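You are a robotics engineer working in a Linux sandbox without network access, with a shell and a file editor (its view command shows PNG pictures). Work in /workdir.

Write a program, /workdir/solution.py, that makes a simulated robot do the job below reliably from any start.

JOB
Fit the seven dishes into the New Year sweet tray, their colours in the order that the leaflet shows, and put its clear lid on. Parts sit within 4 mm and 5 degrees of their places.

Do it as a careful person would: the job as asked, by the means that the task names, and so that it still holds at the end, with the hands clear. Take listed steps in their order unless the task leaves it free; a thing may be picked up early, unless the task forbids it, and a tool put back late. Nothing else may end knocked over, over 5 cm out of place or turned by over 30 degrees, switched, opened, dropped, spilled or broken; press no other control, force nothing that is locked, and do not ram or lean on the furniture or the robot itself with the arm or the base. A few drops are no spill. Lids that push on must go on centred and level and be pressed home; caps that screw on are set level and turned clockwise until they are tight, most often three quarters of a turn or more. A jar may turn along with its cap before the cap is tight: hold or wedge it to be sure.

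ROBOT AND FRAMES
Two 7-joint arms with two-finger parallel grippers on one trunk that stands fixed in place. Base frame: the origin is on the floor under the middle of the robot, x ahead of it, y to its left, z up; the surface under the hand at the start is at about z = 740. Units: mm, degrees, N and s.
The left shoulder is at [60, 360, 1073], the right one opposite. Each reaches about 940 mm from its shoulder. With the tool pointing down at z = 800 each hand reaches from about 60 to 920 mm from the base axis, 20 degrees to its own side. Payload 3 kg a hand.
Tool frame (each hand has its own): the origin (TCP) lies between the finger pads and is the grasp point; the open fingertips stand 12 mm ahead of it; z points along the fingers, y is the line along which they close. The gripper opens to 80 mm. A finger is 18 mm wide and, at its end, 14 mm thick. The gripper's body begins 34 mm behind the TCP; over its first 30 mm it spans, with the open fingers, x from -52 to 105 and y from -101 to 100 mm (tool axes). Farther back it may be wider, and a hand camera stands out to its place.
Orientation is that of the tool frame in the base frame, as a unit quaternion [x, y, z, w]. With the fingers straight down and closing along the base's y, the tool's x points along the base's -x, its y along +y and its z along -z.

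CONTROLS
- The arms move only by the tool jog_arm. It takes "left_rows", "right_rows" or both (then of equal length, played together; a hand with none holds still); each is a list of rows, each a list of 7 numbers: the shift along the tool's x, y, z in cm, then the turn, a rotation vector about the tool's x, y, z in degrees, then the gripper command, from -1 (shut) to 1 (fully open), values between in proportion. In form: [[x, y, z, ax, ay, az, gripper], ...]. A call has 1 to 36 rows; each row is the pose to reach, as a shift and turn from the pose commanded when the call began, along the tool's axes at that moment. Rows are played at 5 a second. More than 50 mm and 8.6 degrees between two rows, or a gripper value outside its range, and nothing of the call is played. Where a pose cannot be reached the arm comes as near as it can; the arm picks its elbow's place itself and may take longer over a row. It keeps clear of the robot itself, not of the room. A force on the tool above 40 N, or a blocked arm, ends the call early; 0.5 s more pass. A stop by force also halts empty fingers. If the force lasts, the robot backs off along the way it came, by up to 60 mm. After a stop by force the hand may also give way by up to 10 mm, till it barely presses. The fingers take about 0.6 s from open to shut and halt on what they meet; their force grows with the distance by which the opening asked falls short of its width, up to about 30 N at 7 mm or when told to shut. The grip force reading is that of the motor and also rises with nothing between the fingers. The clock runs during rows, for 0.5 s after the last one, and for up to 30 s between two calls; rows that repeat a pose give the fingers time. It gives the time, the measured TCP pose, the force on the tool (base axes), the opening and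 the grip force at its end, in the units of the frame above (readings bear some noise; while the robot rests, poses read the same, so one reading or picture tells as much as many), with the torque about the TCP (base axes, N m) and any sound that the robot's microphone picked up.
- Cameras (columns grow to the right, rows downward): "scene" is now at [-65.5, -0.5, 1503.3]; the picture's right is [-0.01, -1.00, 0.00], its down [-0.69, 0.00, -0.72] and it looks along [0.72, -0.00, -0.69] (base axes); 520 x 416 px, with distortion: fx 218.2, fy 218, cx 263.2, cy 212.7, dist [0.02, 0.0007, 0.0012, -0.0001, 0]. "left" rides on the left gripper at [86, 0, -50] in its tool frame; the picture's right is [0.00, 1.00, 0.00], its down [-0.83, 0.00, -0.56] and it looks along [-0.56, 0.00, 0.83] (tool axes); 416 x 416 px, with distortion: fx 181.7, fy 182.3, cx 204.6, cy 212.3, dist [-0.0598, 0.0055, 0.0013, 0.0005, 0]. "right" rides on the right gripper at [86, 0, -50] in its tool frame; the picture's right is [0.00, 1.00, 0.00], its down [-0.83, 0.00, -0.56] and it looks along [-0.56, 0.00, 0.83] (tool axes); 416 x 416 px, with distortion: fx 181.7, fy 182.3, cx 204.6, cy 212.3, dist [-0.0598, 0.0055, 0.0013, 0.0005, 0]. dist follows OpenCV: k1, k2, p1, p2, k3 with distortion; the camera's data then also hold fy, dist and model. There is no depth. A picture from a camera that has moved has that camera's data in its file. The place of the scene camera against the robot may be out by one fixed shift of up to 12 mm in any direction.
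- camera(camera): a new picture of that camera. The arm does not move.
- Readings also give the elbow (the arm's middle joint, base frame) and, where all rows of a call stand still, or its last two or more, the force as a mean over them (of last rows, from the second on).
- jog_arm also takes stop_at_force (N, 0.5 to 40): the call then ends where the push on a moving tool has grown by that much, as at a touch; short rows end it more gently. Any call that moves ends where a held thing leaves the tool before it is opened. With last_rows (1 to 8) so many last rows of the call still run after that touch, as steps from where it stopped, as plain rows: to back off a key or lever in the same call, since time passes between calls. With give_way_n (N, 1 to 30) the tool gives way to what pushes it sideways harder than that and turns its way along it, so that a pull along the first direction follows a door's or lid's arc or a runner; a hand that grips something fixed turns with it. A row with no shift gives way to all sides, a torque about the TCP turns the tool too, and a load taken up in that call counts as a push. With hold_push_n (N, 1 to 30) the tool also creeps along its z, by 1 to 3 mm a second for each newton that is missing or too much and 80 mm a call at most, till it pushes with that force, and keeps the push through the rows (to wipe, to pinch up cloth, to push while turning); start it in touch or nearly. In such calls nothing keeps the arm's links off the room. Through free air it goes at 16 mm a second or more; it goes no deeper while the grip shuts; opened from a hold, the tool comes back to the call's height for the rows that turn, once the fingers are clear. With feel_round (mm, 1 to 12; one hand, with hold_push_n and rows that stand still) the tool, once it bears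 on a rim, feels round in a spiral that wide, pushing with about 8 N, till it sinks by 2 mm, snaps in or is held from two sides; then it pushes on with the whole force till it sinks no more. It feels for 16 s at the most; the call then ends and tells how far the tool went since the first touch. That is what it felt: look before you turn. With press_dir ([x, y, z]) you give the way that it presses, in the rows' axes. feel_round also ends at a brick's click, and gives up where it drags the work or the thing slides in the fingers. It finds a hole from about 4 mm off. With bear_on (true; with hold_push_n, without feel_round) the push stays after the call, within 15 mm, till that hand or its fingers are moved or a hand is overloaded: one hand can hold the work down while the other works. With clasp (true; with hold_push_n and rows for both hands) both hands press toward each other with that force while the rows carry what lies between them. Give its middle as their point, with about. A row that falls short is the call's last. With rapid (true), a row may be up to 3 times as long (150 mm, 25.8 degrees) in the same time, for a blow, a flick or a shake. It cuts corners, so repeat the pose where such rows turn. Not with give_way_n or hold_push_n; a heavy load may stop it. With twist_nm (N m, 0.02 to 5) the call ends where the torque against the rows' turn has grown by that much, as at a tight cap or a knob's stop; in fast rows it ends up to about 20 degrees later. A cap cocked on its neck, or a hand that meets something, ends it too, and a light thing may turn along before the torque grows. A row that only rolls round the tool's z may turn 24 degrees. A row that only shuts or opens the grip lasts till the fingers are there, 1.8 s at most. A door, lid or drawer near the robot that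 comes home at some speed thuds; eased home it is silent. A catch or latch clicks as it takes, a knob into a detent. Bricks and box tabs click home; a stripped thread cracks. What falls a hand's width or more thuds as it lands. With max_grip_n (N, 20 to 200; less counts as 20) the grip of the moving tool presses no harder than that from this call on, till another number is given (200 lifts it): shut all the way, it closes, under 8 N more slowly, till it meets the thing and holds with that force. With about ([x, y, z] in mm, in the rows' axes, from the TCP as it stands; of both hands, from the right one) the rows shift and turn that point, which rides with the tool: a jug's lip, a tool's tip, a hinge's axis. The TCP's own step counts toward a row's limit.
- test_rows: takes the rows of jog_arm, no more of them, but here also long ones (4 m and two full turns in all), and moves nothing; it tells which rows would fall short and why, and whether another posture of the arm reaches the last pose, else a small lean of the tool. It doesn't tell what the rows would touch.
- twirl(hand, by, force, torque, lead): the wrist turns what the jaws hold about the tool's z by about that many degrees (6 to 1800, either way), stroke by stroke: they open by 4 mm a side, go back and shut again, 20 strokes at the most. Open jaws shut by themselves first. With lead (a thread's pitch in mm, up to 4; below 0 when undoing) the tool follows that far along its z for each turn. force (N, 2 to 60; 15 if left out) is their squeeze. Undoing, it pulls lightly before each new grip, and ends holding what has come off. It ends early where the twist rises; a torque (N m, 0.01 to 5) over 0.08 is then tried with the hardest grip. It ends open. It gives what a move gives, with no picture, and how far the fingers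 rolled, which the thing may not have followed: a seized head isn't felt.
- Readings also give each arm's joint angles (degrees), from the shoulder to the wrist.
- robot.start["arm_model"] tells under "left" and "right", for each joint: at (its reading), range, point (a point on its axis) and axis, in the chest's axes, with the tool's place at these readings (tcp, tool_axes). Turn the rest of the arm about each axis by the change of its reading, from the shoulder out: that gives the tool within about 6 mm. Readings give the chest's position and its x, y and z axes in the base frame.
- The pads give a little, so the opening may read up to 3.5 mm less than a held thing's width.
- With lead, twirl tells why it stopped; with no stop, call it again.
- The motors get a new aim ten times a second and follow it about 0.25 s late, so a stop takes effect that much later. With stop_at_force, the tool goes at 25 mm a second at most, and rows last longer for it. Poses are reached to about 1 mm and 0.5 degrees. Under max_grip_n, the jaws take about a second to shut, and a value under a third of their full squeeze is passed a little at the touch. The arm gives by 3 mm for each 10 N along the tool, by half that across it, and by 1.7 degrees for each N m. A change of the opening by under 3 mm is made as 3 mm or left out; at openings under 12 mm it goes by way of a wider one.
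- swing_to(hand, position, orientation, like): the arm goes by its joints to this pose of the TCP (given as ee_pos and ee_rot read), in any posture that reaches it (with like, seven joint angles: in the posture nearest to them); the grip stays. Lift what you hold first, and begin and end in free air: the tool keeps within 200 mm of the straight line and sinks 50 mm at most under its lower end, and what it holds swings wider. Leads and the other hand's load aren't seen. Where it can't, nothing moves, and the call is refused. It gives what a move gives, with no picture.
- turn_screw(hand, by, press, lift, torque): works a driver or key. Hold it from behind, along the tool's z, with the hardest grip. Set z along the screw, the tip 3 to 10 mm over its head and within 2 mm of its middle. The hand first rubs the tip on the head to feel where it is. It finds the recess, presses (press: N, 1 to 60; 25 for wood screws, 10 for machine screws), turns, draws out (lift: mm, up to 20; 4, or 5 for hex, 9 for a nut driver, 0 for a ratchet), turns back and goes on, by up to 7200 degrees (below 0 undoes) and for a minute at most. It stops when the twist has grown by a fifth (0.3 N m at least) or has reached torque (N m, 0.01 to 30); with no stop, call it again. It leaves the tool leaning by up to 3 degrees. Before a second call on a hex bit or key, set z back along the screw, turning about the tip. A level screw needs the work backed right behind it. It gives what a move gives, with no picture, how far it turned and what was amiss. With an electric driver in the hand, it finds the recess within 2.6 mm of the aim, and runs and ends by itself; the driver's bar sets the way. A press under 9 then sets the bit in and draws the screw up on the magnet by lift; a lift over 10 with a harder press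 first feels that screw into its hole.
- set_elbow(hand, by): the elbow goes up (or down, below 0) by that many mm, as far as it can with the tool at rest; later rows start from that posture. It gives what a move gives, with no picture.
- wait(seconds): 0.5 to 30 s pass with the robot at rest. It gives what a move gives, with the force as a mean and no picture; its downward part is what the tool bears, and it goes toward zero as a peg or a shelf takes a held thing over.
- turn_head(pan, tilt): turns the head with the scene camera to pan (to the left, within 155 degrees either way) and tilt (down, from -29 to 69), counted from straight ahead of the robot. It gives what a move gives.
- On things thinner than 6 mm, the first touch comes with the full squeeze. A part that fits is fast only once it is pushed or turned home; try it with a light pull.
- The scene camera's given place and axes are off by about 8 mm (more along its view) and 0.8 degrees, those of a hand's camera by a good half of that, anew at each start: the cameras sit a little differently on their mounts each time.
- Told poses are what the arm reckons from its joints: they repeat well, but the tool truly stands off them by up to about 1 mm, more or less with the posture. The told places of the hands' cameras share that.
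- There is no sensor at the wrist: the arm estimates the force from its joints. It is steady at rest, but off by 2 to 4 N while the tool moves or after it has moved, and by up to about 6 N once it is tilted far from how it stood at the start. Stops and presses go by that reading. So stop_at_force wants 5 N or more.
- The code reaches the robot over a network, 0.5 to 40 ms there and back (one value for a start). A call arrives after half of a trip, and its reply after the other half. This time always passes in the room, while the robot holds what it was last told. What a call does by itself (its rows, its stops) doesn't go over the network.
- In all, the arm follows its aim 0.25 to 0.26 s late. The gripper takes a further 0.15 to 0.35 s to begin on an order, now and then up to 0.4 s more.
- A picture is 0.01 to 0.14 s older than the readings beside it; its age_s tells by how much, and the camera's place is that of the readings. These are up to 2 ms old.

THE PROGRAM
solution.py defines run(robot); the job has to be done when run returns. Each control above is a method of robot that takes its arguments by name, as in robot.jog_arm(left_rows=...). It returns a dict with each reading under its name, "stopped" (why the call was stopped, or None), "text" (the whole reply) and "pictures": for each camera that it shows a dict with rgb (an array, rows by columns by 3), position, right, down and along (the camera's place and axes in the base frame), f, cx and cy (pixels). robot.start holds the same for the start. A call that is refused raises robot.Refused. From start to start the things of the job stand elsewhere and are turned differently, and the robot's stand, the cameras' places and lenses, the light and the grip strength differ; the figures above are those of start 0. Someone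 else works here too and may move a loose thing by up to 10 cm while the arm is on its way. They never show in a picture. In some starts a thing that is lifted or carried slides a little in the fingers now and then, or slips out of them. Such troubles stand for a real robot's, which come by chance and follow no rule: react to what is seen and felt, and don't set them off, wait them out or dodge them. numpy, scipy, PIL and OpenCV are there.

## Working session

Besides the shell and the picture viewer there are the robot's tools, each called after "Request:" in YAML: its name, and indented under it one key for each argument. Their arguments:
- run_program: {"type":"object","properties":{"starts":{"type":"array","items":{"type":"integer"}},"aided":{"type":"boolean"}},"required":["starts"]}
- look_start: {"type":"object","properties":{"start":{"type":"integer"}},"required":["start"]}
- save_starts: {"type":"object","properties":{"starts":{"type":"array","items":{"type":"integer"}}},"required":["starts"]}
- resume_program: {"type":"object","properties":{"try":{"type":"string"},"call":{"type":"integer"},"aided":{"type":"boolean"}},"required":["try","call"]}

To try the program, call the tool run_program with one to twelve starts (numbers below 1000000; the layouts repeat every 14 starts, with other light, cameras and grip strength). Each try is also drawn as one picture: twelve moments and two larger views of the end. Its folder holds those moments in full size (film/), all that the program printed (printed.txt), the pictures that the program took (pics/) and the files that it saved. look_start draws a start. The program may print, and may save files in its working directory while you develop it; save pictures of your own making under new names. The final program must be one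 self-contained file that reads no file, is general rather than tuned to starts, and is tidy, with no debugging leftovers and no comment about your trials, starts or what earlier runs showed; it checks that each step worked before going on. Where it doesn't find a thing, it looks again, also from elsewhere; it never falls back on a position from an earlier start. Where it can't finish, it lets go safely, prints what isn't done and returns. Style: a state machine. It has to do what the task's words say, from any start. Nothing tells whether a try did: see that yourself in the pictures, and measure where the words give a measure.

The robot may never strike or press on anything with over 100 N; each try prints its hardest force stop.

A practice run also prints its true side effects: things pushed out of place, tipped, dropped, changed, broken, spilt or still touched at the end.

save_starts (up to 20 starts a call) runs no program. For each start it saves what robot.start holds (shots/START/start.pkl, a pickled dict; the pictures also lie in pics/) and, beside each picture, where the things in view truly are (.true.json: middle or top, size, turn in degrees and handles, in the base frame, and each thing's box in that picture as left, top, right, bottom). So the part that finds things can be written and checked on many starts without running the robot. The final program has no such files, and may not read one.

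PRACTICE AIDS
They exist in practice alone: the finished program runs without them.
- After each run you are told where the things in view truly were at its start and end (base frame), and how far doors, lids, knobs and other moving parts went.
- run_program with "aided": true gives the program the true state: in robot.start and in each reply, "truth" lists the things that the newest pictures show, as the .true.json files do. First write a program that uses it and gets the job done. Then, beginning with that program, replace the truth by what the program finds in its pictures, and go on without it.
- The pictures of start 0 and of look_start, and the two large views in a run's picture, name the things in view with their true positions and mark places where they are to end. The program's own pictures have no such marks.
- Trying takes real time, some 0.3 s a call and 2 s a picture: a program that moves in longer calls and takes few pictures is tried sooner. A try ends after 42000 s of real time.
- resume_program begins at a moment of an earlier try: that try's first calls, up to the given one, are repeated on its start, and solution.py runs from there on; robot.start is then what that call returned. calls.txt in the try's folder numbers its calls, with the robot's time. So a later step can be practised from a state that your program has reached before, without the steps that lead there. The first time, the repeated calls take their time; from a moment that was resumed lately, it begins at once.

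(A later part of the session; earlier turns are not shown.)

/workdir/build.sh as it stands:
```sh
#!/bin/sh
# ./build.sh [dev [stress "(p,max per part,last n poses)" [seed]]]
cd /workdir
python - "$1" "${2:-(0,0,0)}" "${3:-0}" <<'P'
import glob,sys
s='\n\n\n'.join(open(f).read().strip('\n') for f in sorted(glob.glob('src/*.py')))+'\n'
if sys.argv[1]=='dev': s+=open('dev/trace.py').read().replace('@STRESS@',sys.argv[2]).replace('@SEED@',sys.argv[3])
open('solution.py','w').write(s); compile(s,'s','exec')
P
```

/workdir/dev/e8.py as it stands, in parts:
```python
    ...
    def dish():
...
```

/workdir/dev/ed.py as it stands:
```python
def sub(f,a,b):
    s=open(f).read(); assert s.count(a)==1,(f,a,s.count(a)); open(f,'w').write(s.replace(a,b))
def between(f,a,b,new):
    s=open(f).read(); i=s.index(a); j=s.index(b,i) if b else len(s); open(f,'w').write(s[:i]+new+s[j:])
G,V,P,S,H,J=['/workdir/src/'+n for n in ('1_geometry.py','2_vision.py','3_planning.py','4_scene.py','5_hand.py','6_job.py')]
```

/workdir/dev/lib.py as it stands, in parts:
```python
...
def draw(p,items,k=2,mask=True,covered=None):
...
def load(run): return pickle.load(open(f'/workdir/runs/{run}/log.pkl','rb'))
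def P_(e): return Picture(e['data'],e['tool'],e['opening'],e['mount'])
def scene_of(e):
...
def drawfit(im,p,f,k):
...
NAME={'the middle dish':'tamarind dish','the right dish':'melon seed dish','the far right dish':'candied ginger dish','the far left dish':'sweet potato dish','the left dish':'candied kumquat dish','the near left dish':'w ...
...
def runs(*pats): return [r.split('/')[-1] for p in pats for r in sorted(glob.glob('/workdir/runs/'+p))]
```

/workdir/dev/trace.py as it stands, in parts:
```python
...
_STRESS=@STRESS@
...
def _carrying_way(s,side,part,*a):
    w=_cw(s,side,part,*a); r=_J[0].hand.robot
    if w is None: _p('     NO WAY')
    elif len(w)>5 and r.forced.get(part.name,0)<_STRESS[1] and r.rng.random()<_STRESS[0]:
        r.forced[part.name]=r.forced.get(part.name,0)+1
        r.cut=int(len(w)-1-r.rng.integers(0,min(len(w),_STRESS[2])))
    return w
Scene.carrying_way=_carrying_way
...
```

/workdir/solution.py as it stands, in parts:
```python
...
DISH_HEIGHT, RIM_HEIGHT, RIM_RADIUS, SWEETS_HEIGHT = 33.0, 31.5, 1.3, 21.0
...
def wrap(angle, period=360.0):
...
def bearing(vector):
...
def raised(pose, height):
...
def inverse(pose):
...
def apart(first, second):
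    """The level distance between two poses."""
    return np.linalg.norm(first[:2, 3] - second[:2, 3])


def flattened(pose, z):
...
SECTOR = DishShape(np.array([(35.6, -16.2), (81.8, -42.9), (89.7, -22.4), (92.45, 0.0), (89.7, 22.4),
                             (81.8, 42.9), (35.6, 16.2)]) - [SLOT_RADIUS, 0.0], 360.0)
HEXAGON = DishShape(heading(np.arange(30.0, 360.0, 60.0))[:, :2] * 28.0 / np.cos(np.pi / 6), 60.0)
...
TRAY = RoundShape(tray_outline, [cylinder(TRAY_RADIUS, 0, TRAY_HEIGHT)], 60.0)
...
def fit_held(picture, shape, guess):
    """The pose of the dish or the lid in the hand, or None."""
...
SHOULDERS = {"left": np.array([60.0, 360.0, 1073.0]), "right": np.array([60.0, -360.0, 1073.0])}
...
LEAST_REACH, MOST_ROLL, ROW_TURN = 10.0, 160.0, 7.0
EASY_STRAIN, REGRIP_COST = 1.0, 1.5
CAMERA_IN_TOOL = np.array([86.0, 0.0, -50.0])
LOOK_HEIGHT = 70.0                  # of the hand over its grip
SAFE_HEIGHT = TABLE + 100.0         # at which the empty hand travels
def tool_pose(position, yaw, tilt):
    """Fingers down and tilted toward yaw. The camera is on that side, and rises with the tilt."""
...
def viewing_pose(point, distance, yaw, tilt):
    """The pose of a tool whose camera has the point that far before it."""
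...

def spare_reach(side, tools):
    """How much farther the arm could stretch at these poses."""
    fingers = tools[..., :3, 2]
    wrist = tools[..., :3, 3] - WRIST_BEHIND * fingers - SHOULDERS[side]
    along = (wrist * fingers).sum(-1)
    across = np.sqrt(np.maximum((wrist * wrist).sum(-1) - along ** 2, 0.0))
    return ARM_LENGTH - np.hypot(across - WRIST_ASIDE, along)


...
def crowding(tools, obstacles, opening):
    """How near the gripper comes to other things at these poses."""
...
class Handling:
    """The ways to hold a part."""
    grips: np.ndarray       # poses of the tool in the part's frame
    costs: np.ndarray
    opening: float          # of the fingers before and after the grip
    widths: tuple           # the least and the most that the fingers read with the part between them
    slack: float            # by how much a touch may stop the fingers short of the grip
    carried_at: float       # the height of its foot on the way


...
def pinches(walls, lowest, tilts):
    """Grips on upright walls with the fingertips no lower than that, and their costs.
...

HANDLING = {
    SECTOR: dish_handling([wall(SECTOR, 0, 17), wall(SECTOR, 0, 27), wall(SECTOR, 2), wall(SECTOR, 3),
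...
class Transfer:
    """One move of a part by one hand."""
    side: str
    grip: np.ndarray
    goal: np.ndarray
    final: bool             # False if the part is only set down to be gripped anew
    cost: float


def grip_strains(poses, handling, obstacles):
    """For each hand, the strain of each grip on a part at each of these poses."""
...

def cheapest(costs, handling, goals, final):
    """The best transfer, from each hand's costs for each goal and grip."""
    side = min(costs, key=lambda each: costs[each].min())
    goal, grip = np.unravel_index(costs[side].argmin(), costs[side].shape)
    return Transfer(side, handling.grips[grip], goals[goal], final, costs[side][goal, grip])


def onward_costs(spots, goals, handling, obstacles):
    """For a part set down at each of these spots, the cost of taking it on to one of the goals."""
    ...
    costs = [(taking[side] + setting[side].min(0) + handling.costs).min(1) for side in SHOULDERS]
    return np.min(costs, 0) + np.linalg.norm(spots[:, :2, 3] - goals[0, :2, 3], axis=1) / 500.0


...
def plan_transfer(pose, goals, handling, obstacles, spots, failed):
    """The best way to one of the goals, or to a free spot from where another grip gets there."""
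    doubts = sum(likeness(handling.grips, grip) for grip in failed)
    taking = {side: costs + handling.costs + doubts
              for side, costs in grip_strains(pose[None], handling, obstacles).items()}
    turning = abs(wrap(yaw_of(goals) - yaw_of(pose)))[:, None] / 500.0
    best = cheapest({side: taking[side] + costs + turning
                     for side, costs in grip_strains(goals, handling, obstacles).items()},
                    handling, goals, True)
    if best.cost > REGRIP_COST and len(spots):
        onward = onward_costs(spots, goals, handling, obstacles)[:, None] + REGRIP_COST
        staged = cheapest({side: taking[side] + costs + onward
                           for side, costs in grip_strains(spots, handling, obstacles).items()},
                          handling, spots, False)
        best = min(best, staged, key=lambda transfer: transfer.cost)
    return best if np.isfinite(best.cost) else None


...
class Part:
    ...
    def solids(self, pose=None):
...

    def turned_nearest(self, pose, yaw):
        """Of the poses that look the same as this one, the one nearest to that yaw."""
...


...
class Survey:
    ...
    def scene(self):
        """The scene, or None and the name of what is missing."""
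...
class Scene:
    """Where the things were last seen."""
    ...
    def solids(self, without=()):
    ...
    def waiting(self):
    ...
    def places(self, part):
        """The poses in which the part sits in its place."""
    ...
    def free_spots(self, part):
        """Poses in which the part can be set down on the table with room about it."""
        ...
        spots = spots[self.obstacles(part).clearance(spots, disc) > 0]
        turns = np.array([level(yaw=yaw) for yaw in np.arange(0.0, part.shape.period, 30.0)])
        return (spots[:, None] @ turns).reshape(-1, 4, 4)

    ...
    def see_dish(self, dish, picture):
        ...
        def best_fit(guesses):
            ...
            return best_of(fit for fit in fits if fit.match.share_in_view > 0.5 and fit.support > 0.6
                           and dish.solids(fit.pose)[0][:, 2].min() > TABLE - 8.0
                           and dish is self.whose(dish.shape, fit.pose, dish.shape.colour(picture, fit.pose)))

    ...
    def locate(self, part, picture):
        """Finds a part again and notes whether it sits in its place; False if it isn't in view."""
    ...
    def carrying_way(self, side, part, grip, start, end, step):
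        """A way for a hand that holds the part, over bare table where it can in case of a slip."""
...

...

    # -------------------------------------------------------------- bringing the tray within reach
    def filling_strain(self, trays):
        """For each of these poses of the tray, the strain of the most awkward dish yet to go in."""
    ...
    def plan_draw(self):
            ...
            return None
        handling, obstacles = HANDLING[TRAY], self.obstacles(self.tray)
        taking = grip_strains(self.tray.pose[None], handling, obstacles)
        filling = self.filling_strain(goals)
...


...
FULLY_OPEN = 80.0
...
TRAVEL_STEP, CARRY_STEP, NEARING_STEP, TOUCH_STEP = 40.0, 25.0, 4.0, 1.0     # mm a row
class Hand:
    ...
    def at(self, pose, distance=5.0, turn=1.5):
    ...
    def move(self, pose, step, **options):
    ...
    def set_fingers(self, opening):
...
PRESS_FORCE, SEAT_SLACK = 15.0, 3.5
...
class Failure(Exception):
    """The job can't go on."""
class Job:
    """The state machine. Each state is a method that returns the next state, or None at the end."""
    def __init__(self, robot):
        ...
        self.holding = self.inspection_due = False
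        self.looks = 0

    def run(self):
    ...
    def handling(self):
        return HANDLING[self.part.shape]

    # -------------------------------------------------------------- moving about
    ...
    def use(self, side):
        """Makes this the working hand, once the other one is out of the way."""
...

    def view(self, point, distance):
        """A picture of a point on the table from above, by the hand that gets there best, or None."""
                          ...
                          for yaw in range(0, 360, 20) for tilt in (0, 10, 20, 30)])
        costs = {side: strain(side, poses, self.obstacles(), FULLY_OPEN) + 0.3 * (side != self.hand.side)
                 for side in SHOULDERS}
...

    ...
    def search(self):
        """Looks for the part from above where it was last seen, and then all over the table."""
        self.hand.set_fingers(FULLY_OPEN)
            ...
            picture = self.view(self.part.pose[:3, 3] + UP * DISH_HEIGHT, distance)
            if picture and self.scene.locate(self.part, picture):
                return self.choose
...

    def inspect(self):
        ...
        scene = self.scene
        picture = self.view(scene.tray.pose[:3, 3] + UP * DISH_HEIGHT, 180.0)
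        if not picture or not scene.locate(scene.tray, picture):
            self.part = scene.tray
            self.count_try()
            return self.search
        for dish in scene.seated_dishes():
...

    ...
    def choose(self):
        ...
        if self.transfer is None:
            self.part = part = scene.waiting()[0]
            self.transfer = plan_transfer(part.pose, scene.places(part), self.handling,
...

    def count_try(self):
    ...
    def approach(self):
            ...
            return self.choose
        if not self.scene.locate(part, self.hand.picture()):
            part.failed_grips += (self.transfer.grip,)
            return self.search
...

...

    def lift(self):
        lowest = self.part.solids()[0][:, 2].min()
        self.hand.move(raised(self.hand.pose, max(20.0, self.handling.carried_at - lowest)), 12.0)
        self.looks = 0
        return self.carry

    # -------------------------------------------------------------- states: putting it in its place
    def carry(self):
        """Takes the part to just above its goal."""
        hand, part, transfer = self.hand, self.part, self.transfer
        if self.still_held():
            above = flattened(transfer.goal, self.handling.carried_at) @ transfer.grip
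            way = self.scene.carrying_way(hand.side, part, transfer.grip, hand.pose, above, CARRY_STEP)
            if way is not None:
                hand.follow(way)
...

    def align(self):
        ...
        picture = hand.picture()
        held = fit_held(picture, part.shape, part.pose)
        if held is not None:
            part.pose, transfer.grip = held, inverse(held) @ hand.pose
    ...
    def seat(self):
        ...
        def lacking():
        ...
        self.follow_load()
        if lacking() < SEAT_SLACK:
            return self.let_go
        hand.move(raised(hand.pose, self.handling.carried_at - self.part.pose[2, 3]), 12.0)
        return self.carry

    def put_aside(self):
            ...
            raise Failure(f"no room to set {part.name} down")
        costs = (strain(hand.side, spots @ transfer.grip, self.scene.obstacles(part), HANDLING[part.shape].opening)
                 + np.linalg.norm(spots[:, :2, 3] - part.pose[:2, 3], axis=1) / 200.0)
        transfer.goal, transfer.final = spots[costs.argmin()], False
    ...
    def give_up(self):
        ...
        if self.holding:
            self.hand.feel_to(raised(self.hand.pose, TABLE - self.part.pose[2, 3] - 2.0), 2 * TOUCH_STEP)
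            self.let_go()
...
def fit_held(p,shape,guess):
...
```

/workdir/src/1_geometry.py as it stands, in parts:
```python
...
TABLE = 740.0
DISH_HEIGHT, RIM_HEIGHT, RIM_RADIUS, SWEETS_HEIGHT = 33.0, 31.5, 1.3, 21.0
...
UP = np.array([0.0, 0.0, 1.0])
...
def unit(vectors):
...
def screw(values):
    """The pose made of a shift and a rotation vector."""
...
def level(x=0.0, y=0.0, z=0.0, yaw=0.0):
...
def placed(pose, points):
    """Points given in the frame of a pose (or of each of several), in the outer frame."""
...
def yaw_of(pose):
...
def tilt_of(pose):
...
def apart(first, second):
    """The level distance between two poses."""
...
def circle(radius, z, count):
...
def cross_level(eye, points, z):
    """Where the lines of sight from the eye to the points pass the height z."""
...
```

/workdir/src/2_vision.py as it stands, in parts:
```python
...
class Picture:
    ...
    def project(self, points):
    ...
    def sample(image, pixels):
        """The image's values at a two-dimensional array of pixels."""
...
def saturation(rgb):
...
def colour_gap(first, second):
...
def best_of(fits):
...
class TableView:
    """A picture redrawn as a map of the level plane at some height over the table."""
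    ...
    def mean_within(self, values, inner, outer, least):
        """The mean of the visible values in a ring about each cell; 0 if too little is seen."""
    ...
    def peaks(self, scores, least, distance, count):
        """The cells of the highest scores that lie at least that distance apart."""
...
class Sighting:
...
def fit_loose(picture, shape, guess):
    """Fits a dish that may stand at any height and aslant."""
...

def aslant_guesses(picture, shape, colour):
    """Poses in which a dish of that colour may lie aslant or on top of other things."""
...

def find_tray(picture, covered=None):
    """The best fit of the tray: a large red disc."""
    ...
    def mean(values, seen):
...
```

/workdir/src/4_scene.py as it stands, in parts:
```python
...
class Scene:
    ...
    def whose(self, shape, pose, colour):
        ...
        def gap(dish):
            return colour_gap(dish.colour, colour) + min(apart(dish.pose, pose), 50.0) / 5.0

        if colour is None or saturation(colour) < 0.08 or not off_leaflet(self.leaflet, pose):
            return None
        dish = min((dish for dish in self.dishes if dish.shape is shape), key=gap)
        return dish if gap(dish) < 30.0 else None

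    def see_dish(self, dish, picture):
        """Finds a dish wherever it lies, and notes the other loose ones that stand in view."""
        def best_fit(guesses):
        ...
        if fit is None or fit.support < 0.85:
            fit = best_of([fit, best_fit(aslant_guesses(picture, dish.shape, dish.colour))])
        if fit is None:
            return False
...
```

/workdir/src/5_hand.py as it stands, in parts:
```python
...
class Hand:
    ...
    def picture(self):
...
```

```bash
cd /workdir/dev && python - <<'E'
from ed import *
# ---- vision
between(V,'def aslant_guesses','def find_tray','''def leanings(shape):
    """Orientations about the middle of the rim, from upright to lying on each of the walls."""
    leans = [screw(np.r_[0, 0, 0, tilt * axis]) for tilt, count in ((0, 1), (17, 6), (34, 10), (51, 12))
             for axis in circle(1.0, 0.0, count)]
    aslant = [lean @ level(yaw=yaw) for lean in leans for yaw in np.arange(0.0, shape.period, 10.0)]
    lying = [level(yaw=yaw) @ screw(np.r_[0, 0, 0, 90.0 * unit(end - start)])
             for start, end in zip(*shape.sides) for yaw in np.arange(0.0, 360.0, 10.0)]
    return np.array(aslant + lying) @ level(z=-RIM_HEIGHT)


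def aslant_guesses(picture, shape, colour, other_colours):
    """Poses in which a dish of that colour may lean, lie on its side or stand on other things."""
    white = np.log(picture.balanced.min(2) + 15.0)
    lines = cv2.morphologyEx(cv2.GaussianBlur(white, (0, 0), 0.8), cv2.MORPH_TOPHAT,
                             cv2.getStructuringElement(cv2.MORPH_ELLIPSE, (9, 9)))
    lines = cv2.GaussianBlur(np.clip(lines / 0.25, 0, 1) * (saturation(picture.balanced) < 0.3), (0, 0), 2.0)
    view = TableView(picture, 45.0)
    smooth = cv2.blur(view.rgb, (3, 3))
    nearest_other = np.min([colour_gap(smooth, other) for other in other_colours], 0)
    alike = view.coloured * (colour_gap(smooth, colour) < np.minimum(nearest_other + 2.0, 18.0))
    ringed = view.mean_within(picture.sample(lines, view.pixels), 18, 46, 0.6)
    cells = list(view.peaks((view.mean_within(alike, 0, 8, 0.6) > 0.6) * ringed, 0.02, 5, 90))
    if not cells:
        return []
    turns = leanings(shape)
    rims = placed(turns, shape.rim[::3])
    seeds = np.array([np.r_[view.GRID[cell], view.z] for cell in cells])
    middles = np.vstack([cross_level(picture.eye, seeds, TABLE + height) for height in (33.0, 53.0, 73.0)])
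    scores = np.array([picture.sample(lines, picture.project(rims + middle)).mean(1) for middle in middles])
    scores *= unit(picture.eye - middles) @ turns[:, :3, 2].T > 0.4
    return [level(*middles[scores[:, turn].argmax()]) @ turns[turn] for turn in np.argsort(-scores.max(0))[:14]]


''')
sub(S,'''            return colour_gap(dish.colour, colour) + min(apart(dish.pose, pose), 50.0) / 5.0
''','''            return (colour_gap(dish.colour, colour) + min(apart(dish.pose, pose), 50.0) / 5.0
                    + 8.0 * (dish.shape is not shape))
''')
sub(S,'''        dish = min((dish for dish in self.dishes if dish.shape is shape), key=gap)
        return dish if gap(dish) < 30.0 else None
''','''        dish = min(self.dishes, key=gap)
        return dish if dish.shape is shape and gap(dish) < 30.0 else None
''')
sub(S,'''            fit = best_of([fit, best_fit(aslant_guesses(picture, dish.shape, dish.colour))])
''','''            others = [other.colour for other in self.dishes if other is not dish]
            fit = best_of([fit, best_fit(aslant_guesses(picture, dish.shape, dish.colour, others))])
''')
E
cat > t22.py <<'E'
# regression: see_dish on all logged pictures where a dish was looked for; prints those off the truth
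from lib import *
from multiprocessing import Pool
f_=lambda P:'(%.1f %.1f %.1f y%.1f t%.1f)'%(*P[:3,3],yaw_of(P),tilt_of(P))
only_tilted=sys.argv[1]=='tilted'
def one(run):
    out=[];n=0
    for e in load(run):
        if e['state'] not in('approach','check','search') or not e['poses'] or 'dish' not in e['part'] or NAME[e['part']] not in e['truth']: continue
        t=e['truth'][NAME[e['part']]]
        if only_tilted and t['tilt']<3 and t['foot_top_z'][0]<752: continue
        S=scene_of(e); d=S.part; p=P_(e); d.seated=False; n+=1
        ok=S.see_dish(d,p); c=placed(d.pose,UP*16.5); err=np.hypot(*(c[:2]-t['centre'][:2]))
        if only_tilted or not ok or err>3 or abs(tilt_of(d.pose)-t['tilt'])>5:
            out.append('%s:%d %s %s %s err %.1f true %s t%d y%d'%(run,e['n'],e['state'],e['part'],f_(d.pose) if ok else 'NOT SEEN',err,t['centre'],t['tilt'],t['yaw']))
    return n,out
with Pool(2) as P:
    R=P.map(one,runs(*sys.argv[2:]),1)
print(sum(n for n,_ in R)); print('\n'.join(l for _,o in R for l in o))
E
OMP_NUM_THREADS=1 timeout 560 python t22.py tilted '019*' '020*' '021*' '023*' | cut -c1-170
```

```text
46
021_start28:109 check the far right dish (777.1 -21.0 781.9 y-23.2 t1.6) err 1.0 true [776.0, -20.0, 798.0] t0 y-23
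021_start28:111 approach the far right dish (777.7 -19.9 782.8 y-23.6 t1.7) err 1.2 true [776.0, -20.0, 798.0] t0 y-23
021_start37:56 check the middle dish (746.9 -127.4 755.7 y13.2 t12.8) err 1.5 true [743.0, -126.0, 771.0] t13 y-107
021_start37:58 approach the middle dish (747.2 -126.4 755.8 y13.1 t12.5) err 1.2 true [743.0, -126.0, 771.0] t13 y-107
021_start5:159 check the near left dish NOT SEEN err 47.3 true [697.0, 37.0, 770.0] t90 y-151
021_start5:162 search the near left dish NOT SEEN err 47.3 true [697.0, 37.0, 770.0] t90 y-151
021_start8:57 check the middle dish (775.8 -59.7 760.1 y55.7 t3.2) err 0.8 true [775.0, -61.0, 776.0] t0 y-64
021_start8:59 approach the middle dish (775.0 -61.6 761.0 y56.6 t1.1) err 0.3 true [775.0, -61.0, 776.0] t0 y-64
021_start8:67 check the middle dish (763.9 -82.1 760.8 y51.5 t0.4) err 0.0 true [764.0, -82.0, 776.0] t0 y-69
021_start8:69 approach the middle dish (764.1 -82.3 760.3 y51.4 t0.1) err 0.3 true [764.0, -82.0, 776.0] t0 y-69
021_start8:240 check the near left dish (693.5 -25.7 769.8 y173.9 t29.8) err 0.8 true [689.0, -32.0, 784.0] t30 y174
021_start8:243 approach the near left dish (693.8 -23.7 770.8 y173.9 t30.6) err 2.3 true [689.0, -32.0, 784.0] t30 y174
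021_start8:247 approach the near left dish (694.0 -26.1 770.5 y174.2 t30.2) err 0.7 true [689.0, -32.0, 784.0] t30 y174
023_start3:104 check the far right dish (754.3 11.1 767.1 y-11.7 t35.2) err 1.2 true [746.0, 17.0, 781.0] t35 y-12
023_start3:108 approach the far right dish (754.0 11.1 767.3 y-12.1 t35.5) err 1.1 true [746.0, 17.0, 781.0] t35 y-12
023_start49:112 check the right dish (687.7 -48.6 762.2 y-120.2 t1.0) err 1.2 true [689.0, -48.0, 780.0] t0 y-120
023_start49:114 approach the right dish (688.1 -49.1 763.1 y-119.8 t0.9) err 1.2 true [689.0, -48.0, 780.0] t0 y-120
023_start49:246 check the near right dish (708.1 -81.8 771.6 y-144.1 t40.4) err 1.1 true [705.0, -91.0, 783.0] t41 y-144
023_start49:250 search the near right dish (707.8 -82.1 771.8 y-144.7 t40.9) err 1.6 true [705.0, -91.0, 783.0] t41 y-144
023_start49:254 approach the near right dish (708.3 -81.0 771.5 y-144.2 t40.4) err 0.5 true [705.0, -91.0, 783.0] t41 y-144
023_start50:203 check the near left dish NOT SEEN err 29.3 true [656.0, 27.0, 770.0] t90 y-132
023_start50:206 search the near left dish NOT SEEN err 29.3 true [656.0, 27.0, 770.0] t90 y-132
023_start50:208 search the near left dish NOT SEEN err 29.3 true [656.0, 27.0, 770.0] t90 y-132
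023_start50:211 search the near left dish NOT SEEN err 29.3 true [656.0, 27.0, 770.0] t90 y-132
023_start50:213 search the near left dish NOT SEEN err 29.3 true [656.0, 27.0, 770.0] t90 y-132
023_start50:215 search the near left dish NOT SEEN err 29.3 true [656.0, 27.0, 770.0] t90 y-132
023_start50:217 search the near left dish NOT SEEN err 29.3 true [656.0, 27.0, 770.0] t90 y-132
023_start50:219 search the near left dish NOT SEEN err 29.3 true [656.0, 27.0, 770.0] t90 y-132
023_start50:221 search the near left dish NOT SEEN err 29.3 true [656.0, 27.0, 770.0] t90 y-132
023_start50:224 search the near left dish NOT SEEN err 29.3 true [656.0, 27.0, 770.0] t90 y-132
023_start50:226 search the near left dish NOT SEEN err 29.3 true [656.0, 27.0, 770.0] t90 y-132
023_start50:228 search the near left dish NOT SEEN err 29.3 true [656.0, 27.0, 770.0] t90 y-132
023_start50:230 search the near left dish NOT SEEN err 29.3 true [656.0, 27.0, 770.0] t90 y-132
023_start50:232 search the near left dish NOT SEEN err 29.3 true [656.0, 27.0, 770.0] t90 y-132
023_start50:234 search the near left dish NOT SEEN err 29.3 true [656.0, 27.0, 770.0] t90 y-132
023_start50:236 search the near left dish NOT SEEN err 29.3 true [656.0, 27.0, 770.0] t90 y-132
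023_start52:129 check the far left dish (776.2 -125.9 783.0 y-12.3 t1.4) err 1.7 true [777.0, -127.0, 798.0] t0 y-12
023_start52:131 approach the far left dish (775.8 -125.8 782.4 y-12.3 t0.6) err 1.7 true [777.0, -127.0, 798.0] t0 y-12
023_start52:202 check the near left dish (699.2 11.0 755.0 y131.2 t35.9) err 0.9 true [695.0, 20.0, 769.0] t36 y131
023_start52:205 approach the near left dish (699.6 11.3 756.4 y130.2 t36.0) err 0.5 true [695.0, 20.0, 769.0] t36 y131
023_start52:230 check the near right dish (685.3 -83.0 759.9 y-151.1 t33.8) err 6.4 true [682.0, -86.0, 783.0] t34 y-151
023_start52:235 approach the near right dish (684.9 -75.6 770.4 y-152.0 t34.5) err 2.3 true [682.0, -86.0, 783.0] t34 y-151
023_start52:237 approach the near right dish (684.6 -76.5 769.5 y-151.2 t32.2) err 2.0 true [682.0, -86.0, 783.0] t34 y-151
023_start65:126 check the far left dish (713.7 -95.1 757.1 y21.3 t12.4) err 0.3 true [712.0, -92.0, 774.0] t14 y21
023_start65:131 approach the far left dish (713.5 -94.3 758.9 y21.7 t13.6) err 1.1 true [712.0, -92.0, 774.0] t14 y21
023_start73:151 check the left dish (733.4 21.2 760.9 y113.4 t22.1) err 1.4 true [734.0, 15.0, 775.0] t22 y114
```

```bash
cd /workdir/dev && python - <<'E'
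from ed import *
# ---- planning
sub(P,'''def spare_reach(side, tools):''','''def views_from_above(point, distance):
    return np.array([viewing_pose(point, distance, yaw, tilt)
                     for yaw in range(0, 360, 20) for tilt in (0, 10, 20, 30)])


def views_from_beside(point, yaw):
    """Poses on that side of a point, from which the camera sees into a dish that lies on its side."""
    return np.array([level(*point[:2], yaw=yaw + swing) @ tool_pose((60.0, 0.0, SAFE_HEIGHT + 15.0), 0.0, tilt)
                     for swing in (-10.0, 0.0, 10.0) for tilt in (-20.0, -10.0)])


def spare_reach(side, tools):''')
sub(P,'''    carried_at: float       # the height of its foot on the way
''','''    carried_at: float       # the height of its lowest point on the way
    in_sight: bool = True   # whether the camera can make the part out from these grips
''')
sub(P,'''HANDLING = {''','''def crosswise_handling(shape, pose):
    """A dish that lies on its side is held from above, by its foot and its rim."""
    walls = placed(pose, shape.rim - UP * (RIM_HEIGHT - DISH_HEIGHT / 2))
    top = walls[walls[:, 2] > walls[:, 2].max() - 3.0].mean(0)
    grips, costs = pinches([(top[:2], bearing(pose[:3, 2]) + 90.0)], top[2] - 13.0, (0, 10, 20))
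    return Handling(inverse(pose) @ grips, costs, 56.0, (27.0, 40.0), 5.0, TABLE + 53.0, in_sight=False)


HANDLING = {''')
sub(P,'''    side: str
    grip: np.ndarray
''','''    side: str
    handling: Handling
    grip: np.ndarray
''')
between(P,'def cheapest(','def onward_costs','''def best_transfer(pose, goals, handling, obstacles, further_costs, final):
    """The cheapest transfer to one of the goals, with these further costs for each goal and grip."""
    taking, setting = (grip_strains(poses, handling, obstacles) for poses in (pose[None], goals))
    costs = {side: taking[side] + setting[side] + handling.costs + further_costs for side in SHOULDERS}
    side = min(costs, key=lambda each: costs[each].min())
    goal, grip = np.unravel_index(costs[side].argmin(), costs[side].shape)
    return Transfer(side, handling, handling.grips[grip], goals[goal], final, costs[side][goal, grip])


''')
sub(P,"np.linalg.norm(spots[:, :2, 3] - goals[0, :2, 3], axis=1) / 500.0","apart(spots, goals[0]) / 500.0")
between(P,'    taking = {side: costs + handling.costs + doubts','    return best if np.isfinite','''    turning = abs(wrap(yaw_of(goals) - yaw_of(pose)))[:, None] / 500.0
    best = best_transfer(pose, goals, handling, obstacles, doubts + turning, True)
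    if best.cost > REGRIP_COST and len(spots):
        onward = onward_costs(spots, goals, handling, obstacles)[:, None] + REGRIP_COST
        staged = best_transfer(pose, spots, handling, obstacles, doubts + onward, False)
        best = min(best, staged, key=lambda transfer: transfer.cost)
''')
sub(G,'''    return np.linalg.norm(first[:2, 3] - second[:2, 3])''','''    return np.linalg.norm(first[..., :2, 3] - second[..., :2, 3], axis=-1)''')
# ---- scene
sub(S,'''    def turned_nearest(''','''    def bottom(self, pose=None):
        return self.solids(pose)[0][:, 2].min()

    def turned_nearest(''')
sub(S,"and dish.solids(fit.pose)[0][:, 2].min() > TABLE - 8.0","and dish.bottom(fit.pose) > TABLE - 8.0")
sub(S,"for yaw in np.arange(0.0, part.shape.period, 30.0)])\n        return (spots","for yaw in np.arange(0.0, 360.0, 30.0)])\n        return (spots")
between(S,'        handling, obstacles = HANDLING[TRAY], self.obstacles(self.tray)\n',None,'''        handling, filling = HANDLING[TRAY], self.filling_strain(goals)
        turning = abs(wrap(yaw_of(goals) - yaw_of(self.tray.pose))) / 50.0
        costs = (np.where(filling < now - 0.2, 4.0 * filling + turning, np.inf)[:, None]
                 + crowding(self.tray.pose @ handling.grips, self.obstacles(self.tray), handling.opening))
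        best = best_transfer(self.tray.pose, goals, handling, around, costs, False)
        return best if np.isfinite(best.cost) else None
''')
sub(S,'''    # -------------------------------------------------------------- bringing the tray within reach
''','''    def plan_move(self, part):
        """The next transfer that brings a dish or the lid toward its place, or None."""
        obstacles, spots = self.obstacles(part), self.free_spots(part)
        if tilt_of(part.pose) < LYING_TILT:
            return plan_transfer(part.pose, self.places(part), HANDLING[part.shape], obstacles, spots,
                                 part.failed_grips)
        return plan_righting(part.shape, part.pose, obstacles, spots)

    # -------------------------------------------------------------- bringing the tray within reach
''')
s=open(P).read()+'''

def plan_righting(shape, pose, obstacles, spots):
    """Stands a dish that lies on its side on the edge of its foot, from where it tips upright."""
    if not len(spots):
        return None
    down = unit(pose[2, :3] * [-1.0, -1.0, 0.0])
    edge = level(*down * (shape.sides[0] @ down).max())
    goals = spots @ edge @ screw(np.r_[0, 0, 0, TIPPING_TILT * np.cross(UP, down)]) @ inverse(edge)
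    best = best_transfer(pose, goals, crosswise_handling(shape, pose), obstacles,
                         apart(goals, pose)[:, None] / 200.0, False)
    return best if np.isfinite(best.cost) else None
'''
open(P,'w').write(s)
sub(P,'''EASY_STRAIN, REGRIP_COST = 1.0, 1.5
''','''EASY_STRAIN, REGRIP_COST = 1.0, 1.5
LYING_TILT, TIPPING_TILT = 58.0, 52.0
''')
# ---- job
sub(J,"        return HANDLING[self.part.shape]\n","        return self.transfer.handling\n")
between(J,'    def view(self, point, distance):','        costs = {side','''    def view(self, poses):
        """A picture from the easiest of these poses, by the hand that gets there best; or None."""
''')
between(J,'''        """Looks for the part from above where it was last seen''','''            if picture and self.scene.locate(self.part, picture):''','''        """Looks for the part where it was last seen, from above and from all sides, and then everywhere."""
        self.hand.set_fingers(FULLY_OPEN)
        point = self.part.pose[:3, 3] + UP * DISH_HEIGHT
        outward = bearing(point - self.scene.tray.pose[:3, 3])
        for poses in ([views_from_above(point, distance) for distance in (200.0, 270.0)]
                      + [views_from_beside(point, outward + turn) for turn in (0, 45, -45, 90, -90, 135, -135, 180)]):
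            picture = self.view(poses)
''')
sub(J,"self.view(scene.tray.pose[:3, 3] + UP * DISH_HEIGHT, 180.0)","self.view(views_from_above(scene.tray.pose[:3, 3] + UP * DISH_HEIGHT, 180.0))")
between(J,'            self.part = part = scene.waiting()[0]','        self.count_try()\n        self.use(self.transfer.side)','''            self.part = scene.waiting()[0]
            self.transfer = scene.plan_move(self.part)
        if self.transfer is None:
            raise Failure(f"no grip takes {self.part.name} to its place")
''')
sub(J,"        if not self.scene.locate(part, self.hand.picture()):\n            part.failed","        if handling.in_sight and not self.scene.locate(part, self.hand.picture()):\n            part.failed")
between(J,'    def lift(self):','        self.looks = 0\n        return self.carry','''    def lift(self):
        """Raises the part straight up to the height at which it is carried."""
        self.hand.move(raised(self.hand.pose, max(20.0, self.handling.carried_at - self.part.bottom())), 12.0)
''')
sub(J,'''    # -------------------------------------------------------------- states: putting it in its place
''','''    # -------------------------------------------------------------- states: putting it in its place
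    def above_goal(self):
        goal = self.transfer.goal
        return raised(goal, self.handling.carried_at - self.part.bottom(goal)) @ self.transfer.grip

''')
sub(J,'''            above = flattened(transfer.goal, self.handling.carried_at) @ transfer.grip
            way = self.scene.carrying_way(hand.side, part, transfer.grip, hand.pose, above, CARRY_STEP)
''','''            way = self.scene.carrying_way(hand.side, part, transfer.grip, hand.pose, self.above_goal(), CARRY_STEP)
''')
sub(J,"        held = fit_held(picture, part.shape, part.pose)\n","        held = fit_held(picture, part.shape, part.pose) if self.handling.in_sight else None\n")
sub(J,'''        above = flattened(transfer.goal, self.handling.carried_at) @ transfer.grip
        return self.lower if hand.at(above, 4.0, 3.0) else self.carry
''','''        return self.lower if hand.at(self.above_goal(), 4.0, 3.0) else self.carry
''')
sub(J,'''        if lacking() < SEAT_SLACK:
            return self.let_go
        hand.move(raised(hand.pose, self.handling.carried_at - self.part.pose[2, 3]), 12.0)
''','''        if lacking() < (SEAT_SLACK if transfer.final else 3 * SEAT_SLACK):
            return self.let_go
        hand.move(raised(hand.pose, self.handling.carried_at - self.part.bottom()), 12.0)
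''')
sub(J,'''self.scene.obstacles(part), HANDLING[part.shape].opening)
                 + np.linalg.norm(spots[:, :2, 3] - part.pose[:2, 3], axis=1) / 200.0)''','''self.scene.obstacles(part), self.handling.opening)
                 + apart(spots, part.pose) / 200.0)''')
sub(J,"TABLE - self.part.pose[2, 3] - 2.0)","TABLE - self.part.bottom() - 2.0)")
E
cat > resume.py <<'E'
# python resume.py run picture_call state [stress seed]: dev build that starts in that state with the scene of that logged picture
import subprocess
from lib import *
run,n,state=sys.argv[1:4]
subprocess.run(['/workdir/build.sh','dev']+sys.argv[4:])
L=load(run); e=[e for e in L if e['n']==int(n)][0]
mounts={x['side']:x['mount'].tolist() for x in L if x['n']<=e['n'] or x['state']=='survey'}
T=lambda a:None if a is None else np.asarray(a).tolist()
poses={k:(T(v[0]),bool(v[1]),T(v[2]),T(v[3])) for k,v in e['poses'].items()}
first=[x for x in L if x['poses']][0]
open('/workdir/solution.py','a').write(f'''
def _resume(s):
    A=lambda a:None if a is None else np.array(a)
    PO={poses!r}; N=list(PO); F={ {k:T(v[0]) for k,v in first['poses'].items()}!r}
    D=[Part(n,HEXAGON if i==0 else SECTOR,A(F[n]),A(PO[n][2]),A(PO[n][3]),PO[n][1]) for i,n in enumerate(N[:7])]
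    S=s.scene=Scene(A(F['the tray']),D,A(F['the lid']),A({T(e['leaflet'])}))
    for p in D+[S.tray,S.lid]:
        p.pose=A(PO[p.name][0])
        if p.name=={e['part']!r}: s.part=p
    for k,m in {mounts!r}.items(): s.hands[k].mount=A(m); s.hands[k].calibrated=True
    s.hand=s.hands[{e['side']!r}]; s.hand.asked=s.hand.opening; s.now='resume'
    s.transfer=Transfer(s.hand.side,HANDLING[s.part.shape],inverse(s.part.pose)@s.hand.pose,s.part.pose,False,0.0)
    return s.{state}
Job.calibrate=_resume
''')
E
python resume.py 023_start50 203 search; tail -3 ../runs/023_start50/calls.txt | cut -c1-200; sed -n 200,204p ../runs/023_start50/calls.txt | cut -c1-150
```

```text
236 465.2 s camera
237 469.3 s jog_arm
238 469.4 s camera
200 405.4 s jog_arm
201 407.3 s jog_arm
202 408.7 s jog_arm
203 408.7 s camera
204 411.5 s jog_arm
```

Request:
resume_program:
  try: "runs/023_start50"
  call: 202
  aided: true

```text
start 50: the program ran to its end; ended at 558 s after 76 calls; force stops 0; side effects: none; picture: runs/024_start50/film.png
truly, at the start (base frame, mm): lacquer sweet tray middle [799.0, -45.0, 751.0], turned -92.0 degrees; melon seed dish middle [697.0, 161.0, 756.0], turned -83.0 degrees; candied ginger dish middle [872.0, 270.0, 756.0], turned 81.0 degrees; sweet potato dish middle [600.0, -192.0, 756.0], turned -153.0 degrees; candied kumquat dish middle [831.0, 141.0, 756.0], turned -126.0 degrees; winter melon dish middle [727.0, 279.0, 756.0], turned 114.0 degrees; candied coconut dish middle [623.0, 16.0, 756.0], turned 4.0 degrees; tamarind dish middle [600.0, -375.0, 756.0], turned -84.0 degrees; clear tray lid middle [815.0, -337.0, 773.0], turned -96.0 degrees
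truly, at the end (base frame, mm): lacquer sweet tray middle [757.0, -57.0, 751.0], turned -72.0 degrees; melon seed dish middle [778.0, -118.0, 765.0], turned -71.0 degrees; candied ginger dish middle [820.0, -68.0, 765.0], turned -12.0 degrees; sweet potato dish middle [801.0, -9.0, 765.0], turned 48.0 degrees; candied kumquat dish middle [738.0, 4.0, 765.0], turned 108.0 degrees; winter melon dish middle [696.0, -44.0, 765.0], turned 168.0 degrees; candied coconut dish middle [716.0, -104.0, 765.0], turned -132.0 degrees; tamarind dish middle [757.0, -57.0, 765.0], turned -71.0 degrees; clear tray lid middle [757.0, -55.0, 782.0], turned -108.0 degrees
The seven dishes sit in the tray in the leaflet's order, and the lid is on.
RESULT OK worst [2.3 1. ] {'drop': 0, 'forced': 0, 'retry': 0, 'feel': 0, 'swing': 0, 'search': 1, 'aside': 0, 'nogrip': 0} cpu 11
```

```bash
cd /workdir && head -16 runs/024_start50/trace.txt | cut -c1-300; cd dev; python - <<'E'
from lib import *
print([(e['n'],e['state']) for e in load('024_start50')])
E
```

```text
#7 search>choose (673.2 1.1 767.8 y-99.9 t85.4) TRUE [656.0, 27.0] y-132.0 t90 z734.0 
#7 choose>approach the near left dish left STAGE tilt 85 m115/89 roll -43/60 cost 1.2 goal (698.4 114.1 762.6 y-84.9 t52.0) 
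#8 approach>grip (673.2 1.1 767.8 y-99.9 t85.4) TRUE [656.0, 27.0] y-132.0 t90 z734.0 J[28, 39, 5, 94, -18, 48, -84] 
#15 align>lower (698.3 114.6 816.7 y-84.4 t52.1) TRUE [687.0, 99.0] y-88.0 t35 z804.0 
#18 seat>let_go (699.1 114.4 761.1 y-85.4 t51.9) J[8, 54, 5, 82, 44, 64, -28] 
#22 check>choose (685.6 98.9 740.0 y-101.7 t0.0) TRUE [686.0, 99.0] y-102.0 t0 z740.0 
#23 choose>approach the near left dish right final tilt 15 m75/89 roll 86/2 cost 0.4 goal (694.2 -43.8 749.0 y167.5 t0.0) 
#26 approach>grip (684.8 98.6 740.0 y-102.0 t0.0) TRUE [686.0, 99.0] y-102.0 t0 z740.0 J[22, 50, 18, 81, -34, 43, -119] 
     held: slip [-0.6  0.3  2.7] [-0.7  2.2 -0.2] sup 1.00
#32 align>lower (693.4 -45.3 790.2 y167.6 t2.4) TRUE [694.0, -45.0] y168.0 t3 z789.0 tray(757.5 -57.5 740.0 y-71.7 t0.0) TRUE [757.0, -57.0] y-72.0 t0 z740.0 rel(1.2 1.1 41.2 y-0.7 t2.4) 
#35 seat>let_go (695.5 -44.3 749.2 y168.3 t0.3) J[28, 49, 2, 87, -16, 52, -45] 
#39 check>choose (695.0 -44.6 747.1 y168.0 t0.9) TRUE [696.0, -44.0] y168.0 t0 z749.0 tray(757.2 -58.1 740.0 y-71.7 t0.0) TRUE [757.0, -57.0] y-72.0 t0 z740.0 rel(-0.5 -0.5 -1.9 y-0.3 t0.9) SEATED 
#39 choose>approach the near right dish right final tilt 15 m56/84 roll 9/-109 cost 0.5 goal (714.6 -105.8 749.0 y-131.7 t0.0) 
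#41 approach>grip (598.0 72.5 740.0 y6.1 t0.0) TRUE [599.0, 73.0] y6.0 t0 z740.0 J[37, 51, 6, 74, -20, 64, -51] 
     held: slip [ 0.6 -0.5 -0.1] [ 0.4 -0.9  0.8] sup 0.80
#47 align>lower (714.8 -106.2 792.7 y-132.1 t1.1) TRUE [715.0, -105.0] y-132.0 t0 z793.0 tray(757.1 -57.1 740.0 y-71.8 t0.0) TRUE [757.0, -57.0] y-72.0 t0 z740.0 rel(0.8 1.1 43.7 y-0.3 t1.1) 
[(3, 'search'), (5, 'search'), (7, 'search'), (14, 'align'), (22, 'check'), (26, 'approach'), (32, 'align'), (39, 'check'), (41, 'approach'), (47, 'align'), (54, 'check'), (57, 'inspect'), (59, 'approach'), (65, 'align'), (74, 'check')]
```

```bash
cd /workdir/dev && cat > t23.py <<'E'
from lib import *
f_=lambda P:'(%.1f %.1f %.1f ax%.1f t%.1f)'%(*placed(P,UP*16.5),bearing(P[:3,2]),tilt_of(P))
ims=[]
for a in sys.argv[1:]:
    run,n=a.split(':'); e=[e for e in load(run) if e['n']==int(n)][0]; S=scene_of(e); p=P_(e); d=S.part
    t=e['truth'][NAME[d.name]]; print(a,t['centre'],t['yaw'],t['tilt'],'eye',p.eye)
    for g in aslant_guesses(p,d.shape,d.colour,[o.colour for o in S.dishes if o is not d]):
        f=fit_loose(p,d.shape,g); print('  ',f_(g),'->',f_(f.pose),'%.2f %.2f'%(f.support,f.match.share_in_view),'%.1f'%d.bottom(f.pose))
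    ok=S.see_dish(d,p); print(ok,f_(d.pose))
    im=draw(p,[],k=4,mask=False)
    if ok: drawfit(im,p,fit_loose(p,d.shape,d.pose),4)
    u=np.int32(p.project(np.array(t['centre']))*4); x0,y0=np.clip(u-330,0,416*4-660); ims.append(im[y0:y0+660,x0:x0+660])
cv2.imwrite('../m.png',np.hstack(ims))
E
python t23.py 024_start50:7
```

```text
024_start50:7 [656.0, 27.0, 770.0] -132.0 90 eye [610.86 157.09 864.37]
   (648.1 46.8 778.7 ax-150.0 t17.0) -> (647.0 42.5 777.1 ax-146.4 t20.1) 0.43 1.00 750.4
   (655.1 3.8 758.7 ax-150.0 t17.0) -> (656.9 -3.2 758.6 ax-157.4 t24.8) 0.41 1.00 729.8
   (642.9 78.7 800.6 ax-162.0 t34.0) -> (639.0 84.3 803.6 ax-154.0 t31.8) 0.36 1.00 772.6
   (638.7 35.8 760.6 ax18.0 t34.0) -> (637.1 37.2 766.3 ax32.5 t44.8) 0.44 1.00 721.0
   (650.8 49.6 783.6 ax150.0 t51.0) -> (650.6 46.8 781.7 ax160.1 t28.0) 0.37 1.00 749.5
   (645.3 69.7 803.6 ax180.0 t51.0) -> (642.6 74.3 804.1 ax-176.9 t53.3) 0.24 1.00 756.9
   (655.1 3.8 758.7 ax-150.0 t17.0) -> (659.2 -10.3 755.6 ax-173.3 t26.1) 0.42 1.00 720.3
   (658.7 22.5 773.0 ax143.0 t90.0) -> (660.3 11.4 766.5 ax141.4 t85.4) 0.65 1.00 735.2
   (652.5 21.4 763.6 ax120.0 t51.0) -> (651.7 13.0 755.6 ax112.1 t35.9) 0.33 1.00 714.2
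   (648.1 41.4 778.7 ax-150.0 t17.0) -> (651.5 37.5 776.4 ax-168.0 t14.4) 0.36 1.00 751.9
   (647.6 28.0 763.6 ax150.0 t51.0) -> (645.0 31.8 763.7 ax153.1 t42.0) 0.42 1.00 728.0
   (646.6 76.1 803.6 ax180.0 t51.0) -> (647.6 74.7 802.9 ax174.5 t60.3) 0.32 1.00 768.0
   (646.3 49.6 778.7 ax150.0 t17.0) -> (649.7 44.4 777.5 ax150.6 t24.3) 0.30 1.00 746.0
   (657.4 4.0 758.7 ax150.0 t17.0) -> (659.5 -1.8 758.2 ax157.8 t25.4) 0.27 1.00 722.7
True (660.3 11.4 766.5 ax141.4 t85.4)
```

View /workdir/m.png

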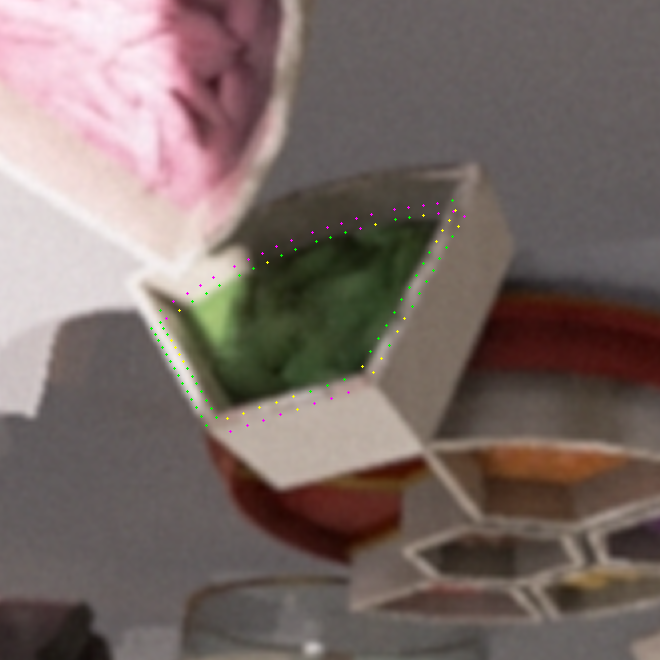

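```bash
cd /workdir/dev && python - <<'E'
from ed import *
sub('trace.py','''        r.cut=int(len(w)-1-r.rng.integers(0,min(len(w),_STRESS[2])))
''','''        if _STRESS[2]>0: r.cut=int(len(w)-1-r.rng.integers(0,min(len(w),_STRESS[2])))
        else:
            d=apart(w@inverse(a[0]),s.tray.pose); k=np.nonzero(d<r.rng.uniform(100,122))[0]
            if len(k) and k[0]>0 and part.name!='the lid': r.cut=int(k[0]-1)
            else: r.forced[part.name]-=1
''')
E
cd .. && ./build.sh dev "(1.0,1,-1)" 3
```

```text
(no output)
```

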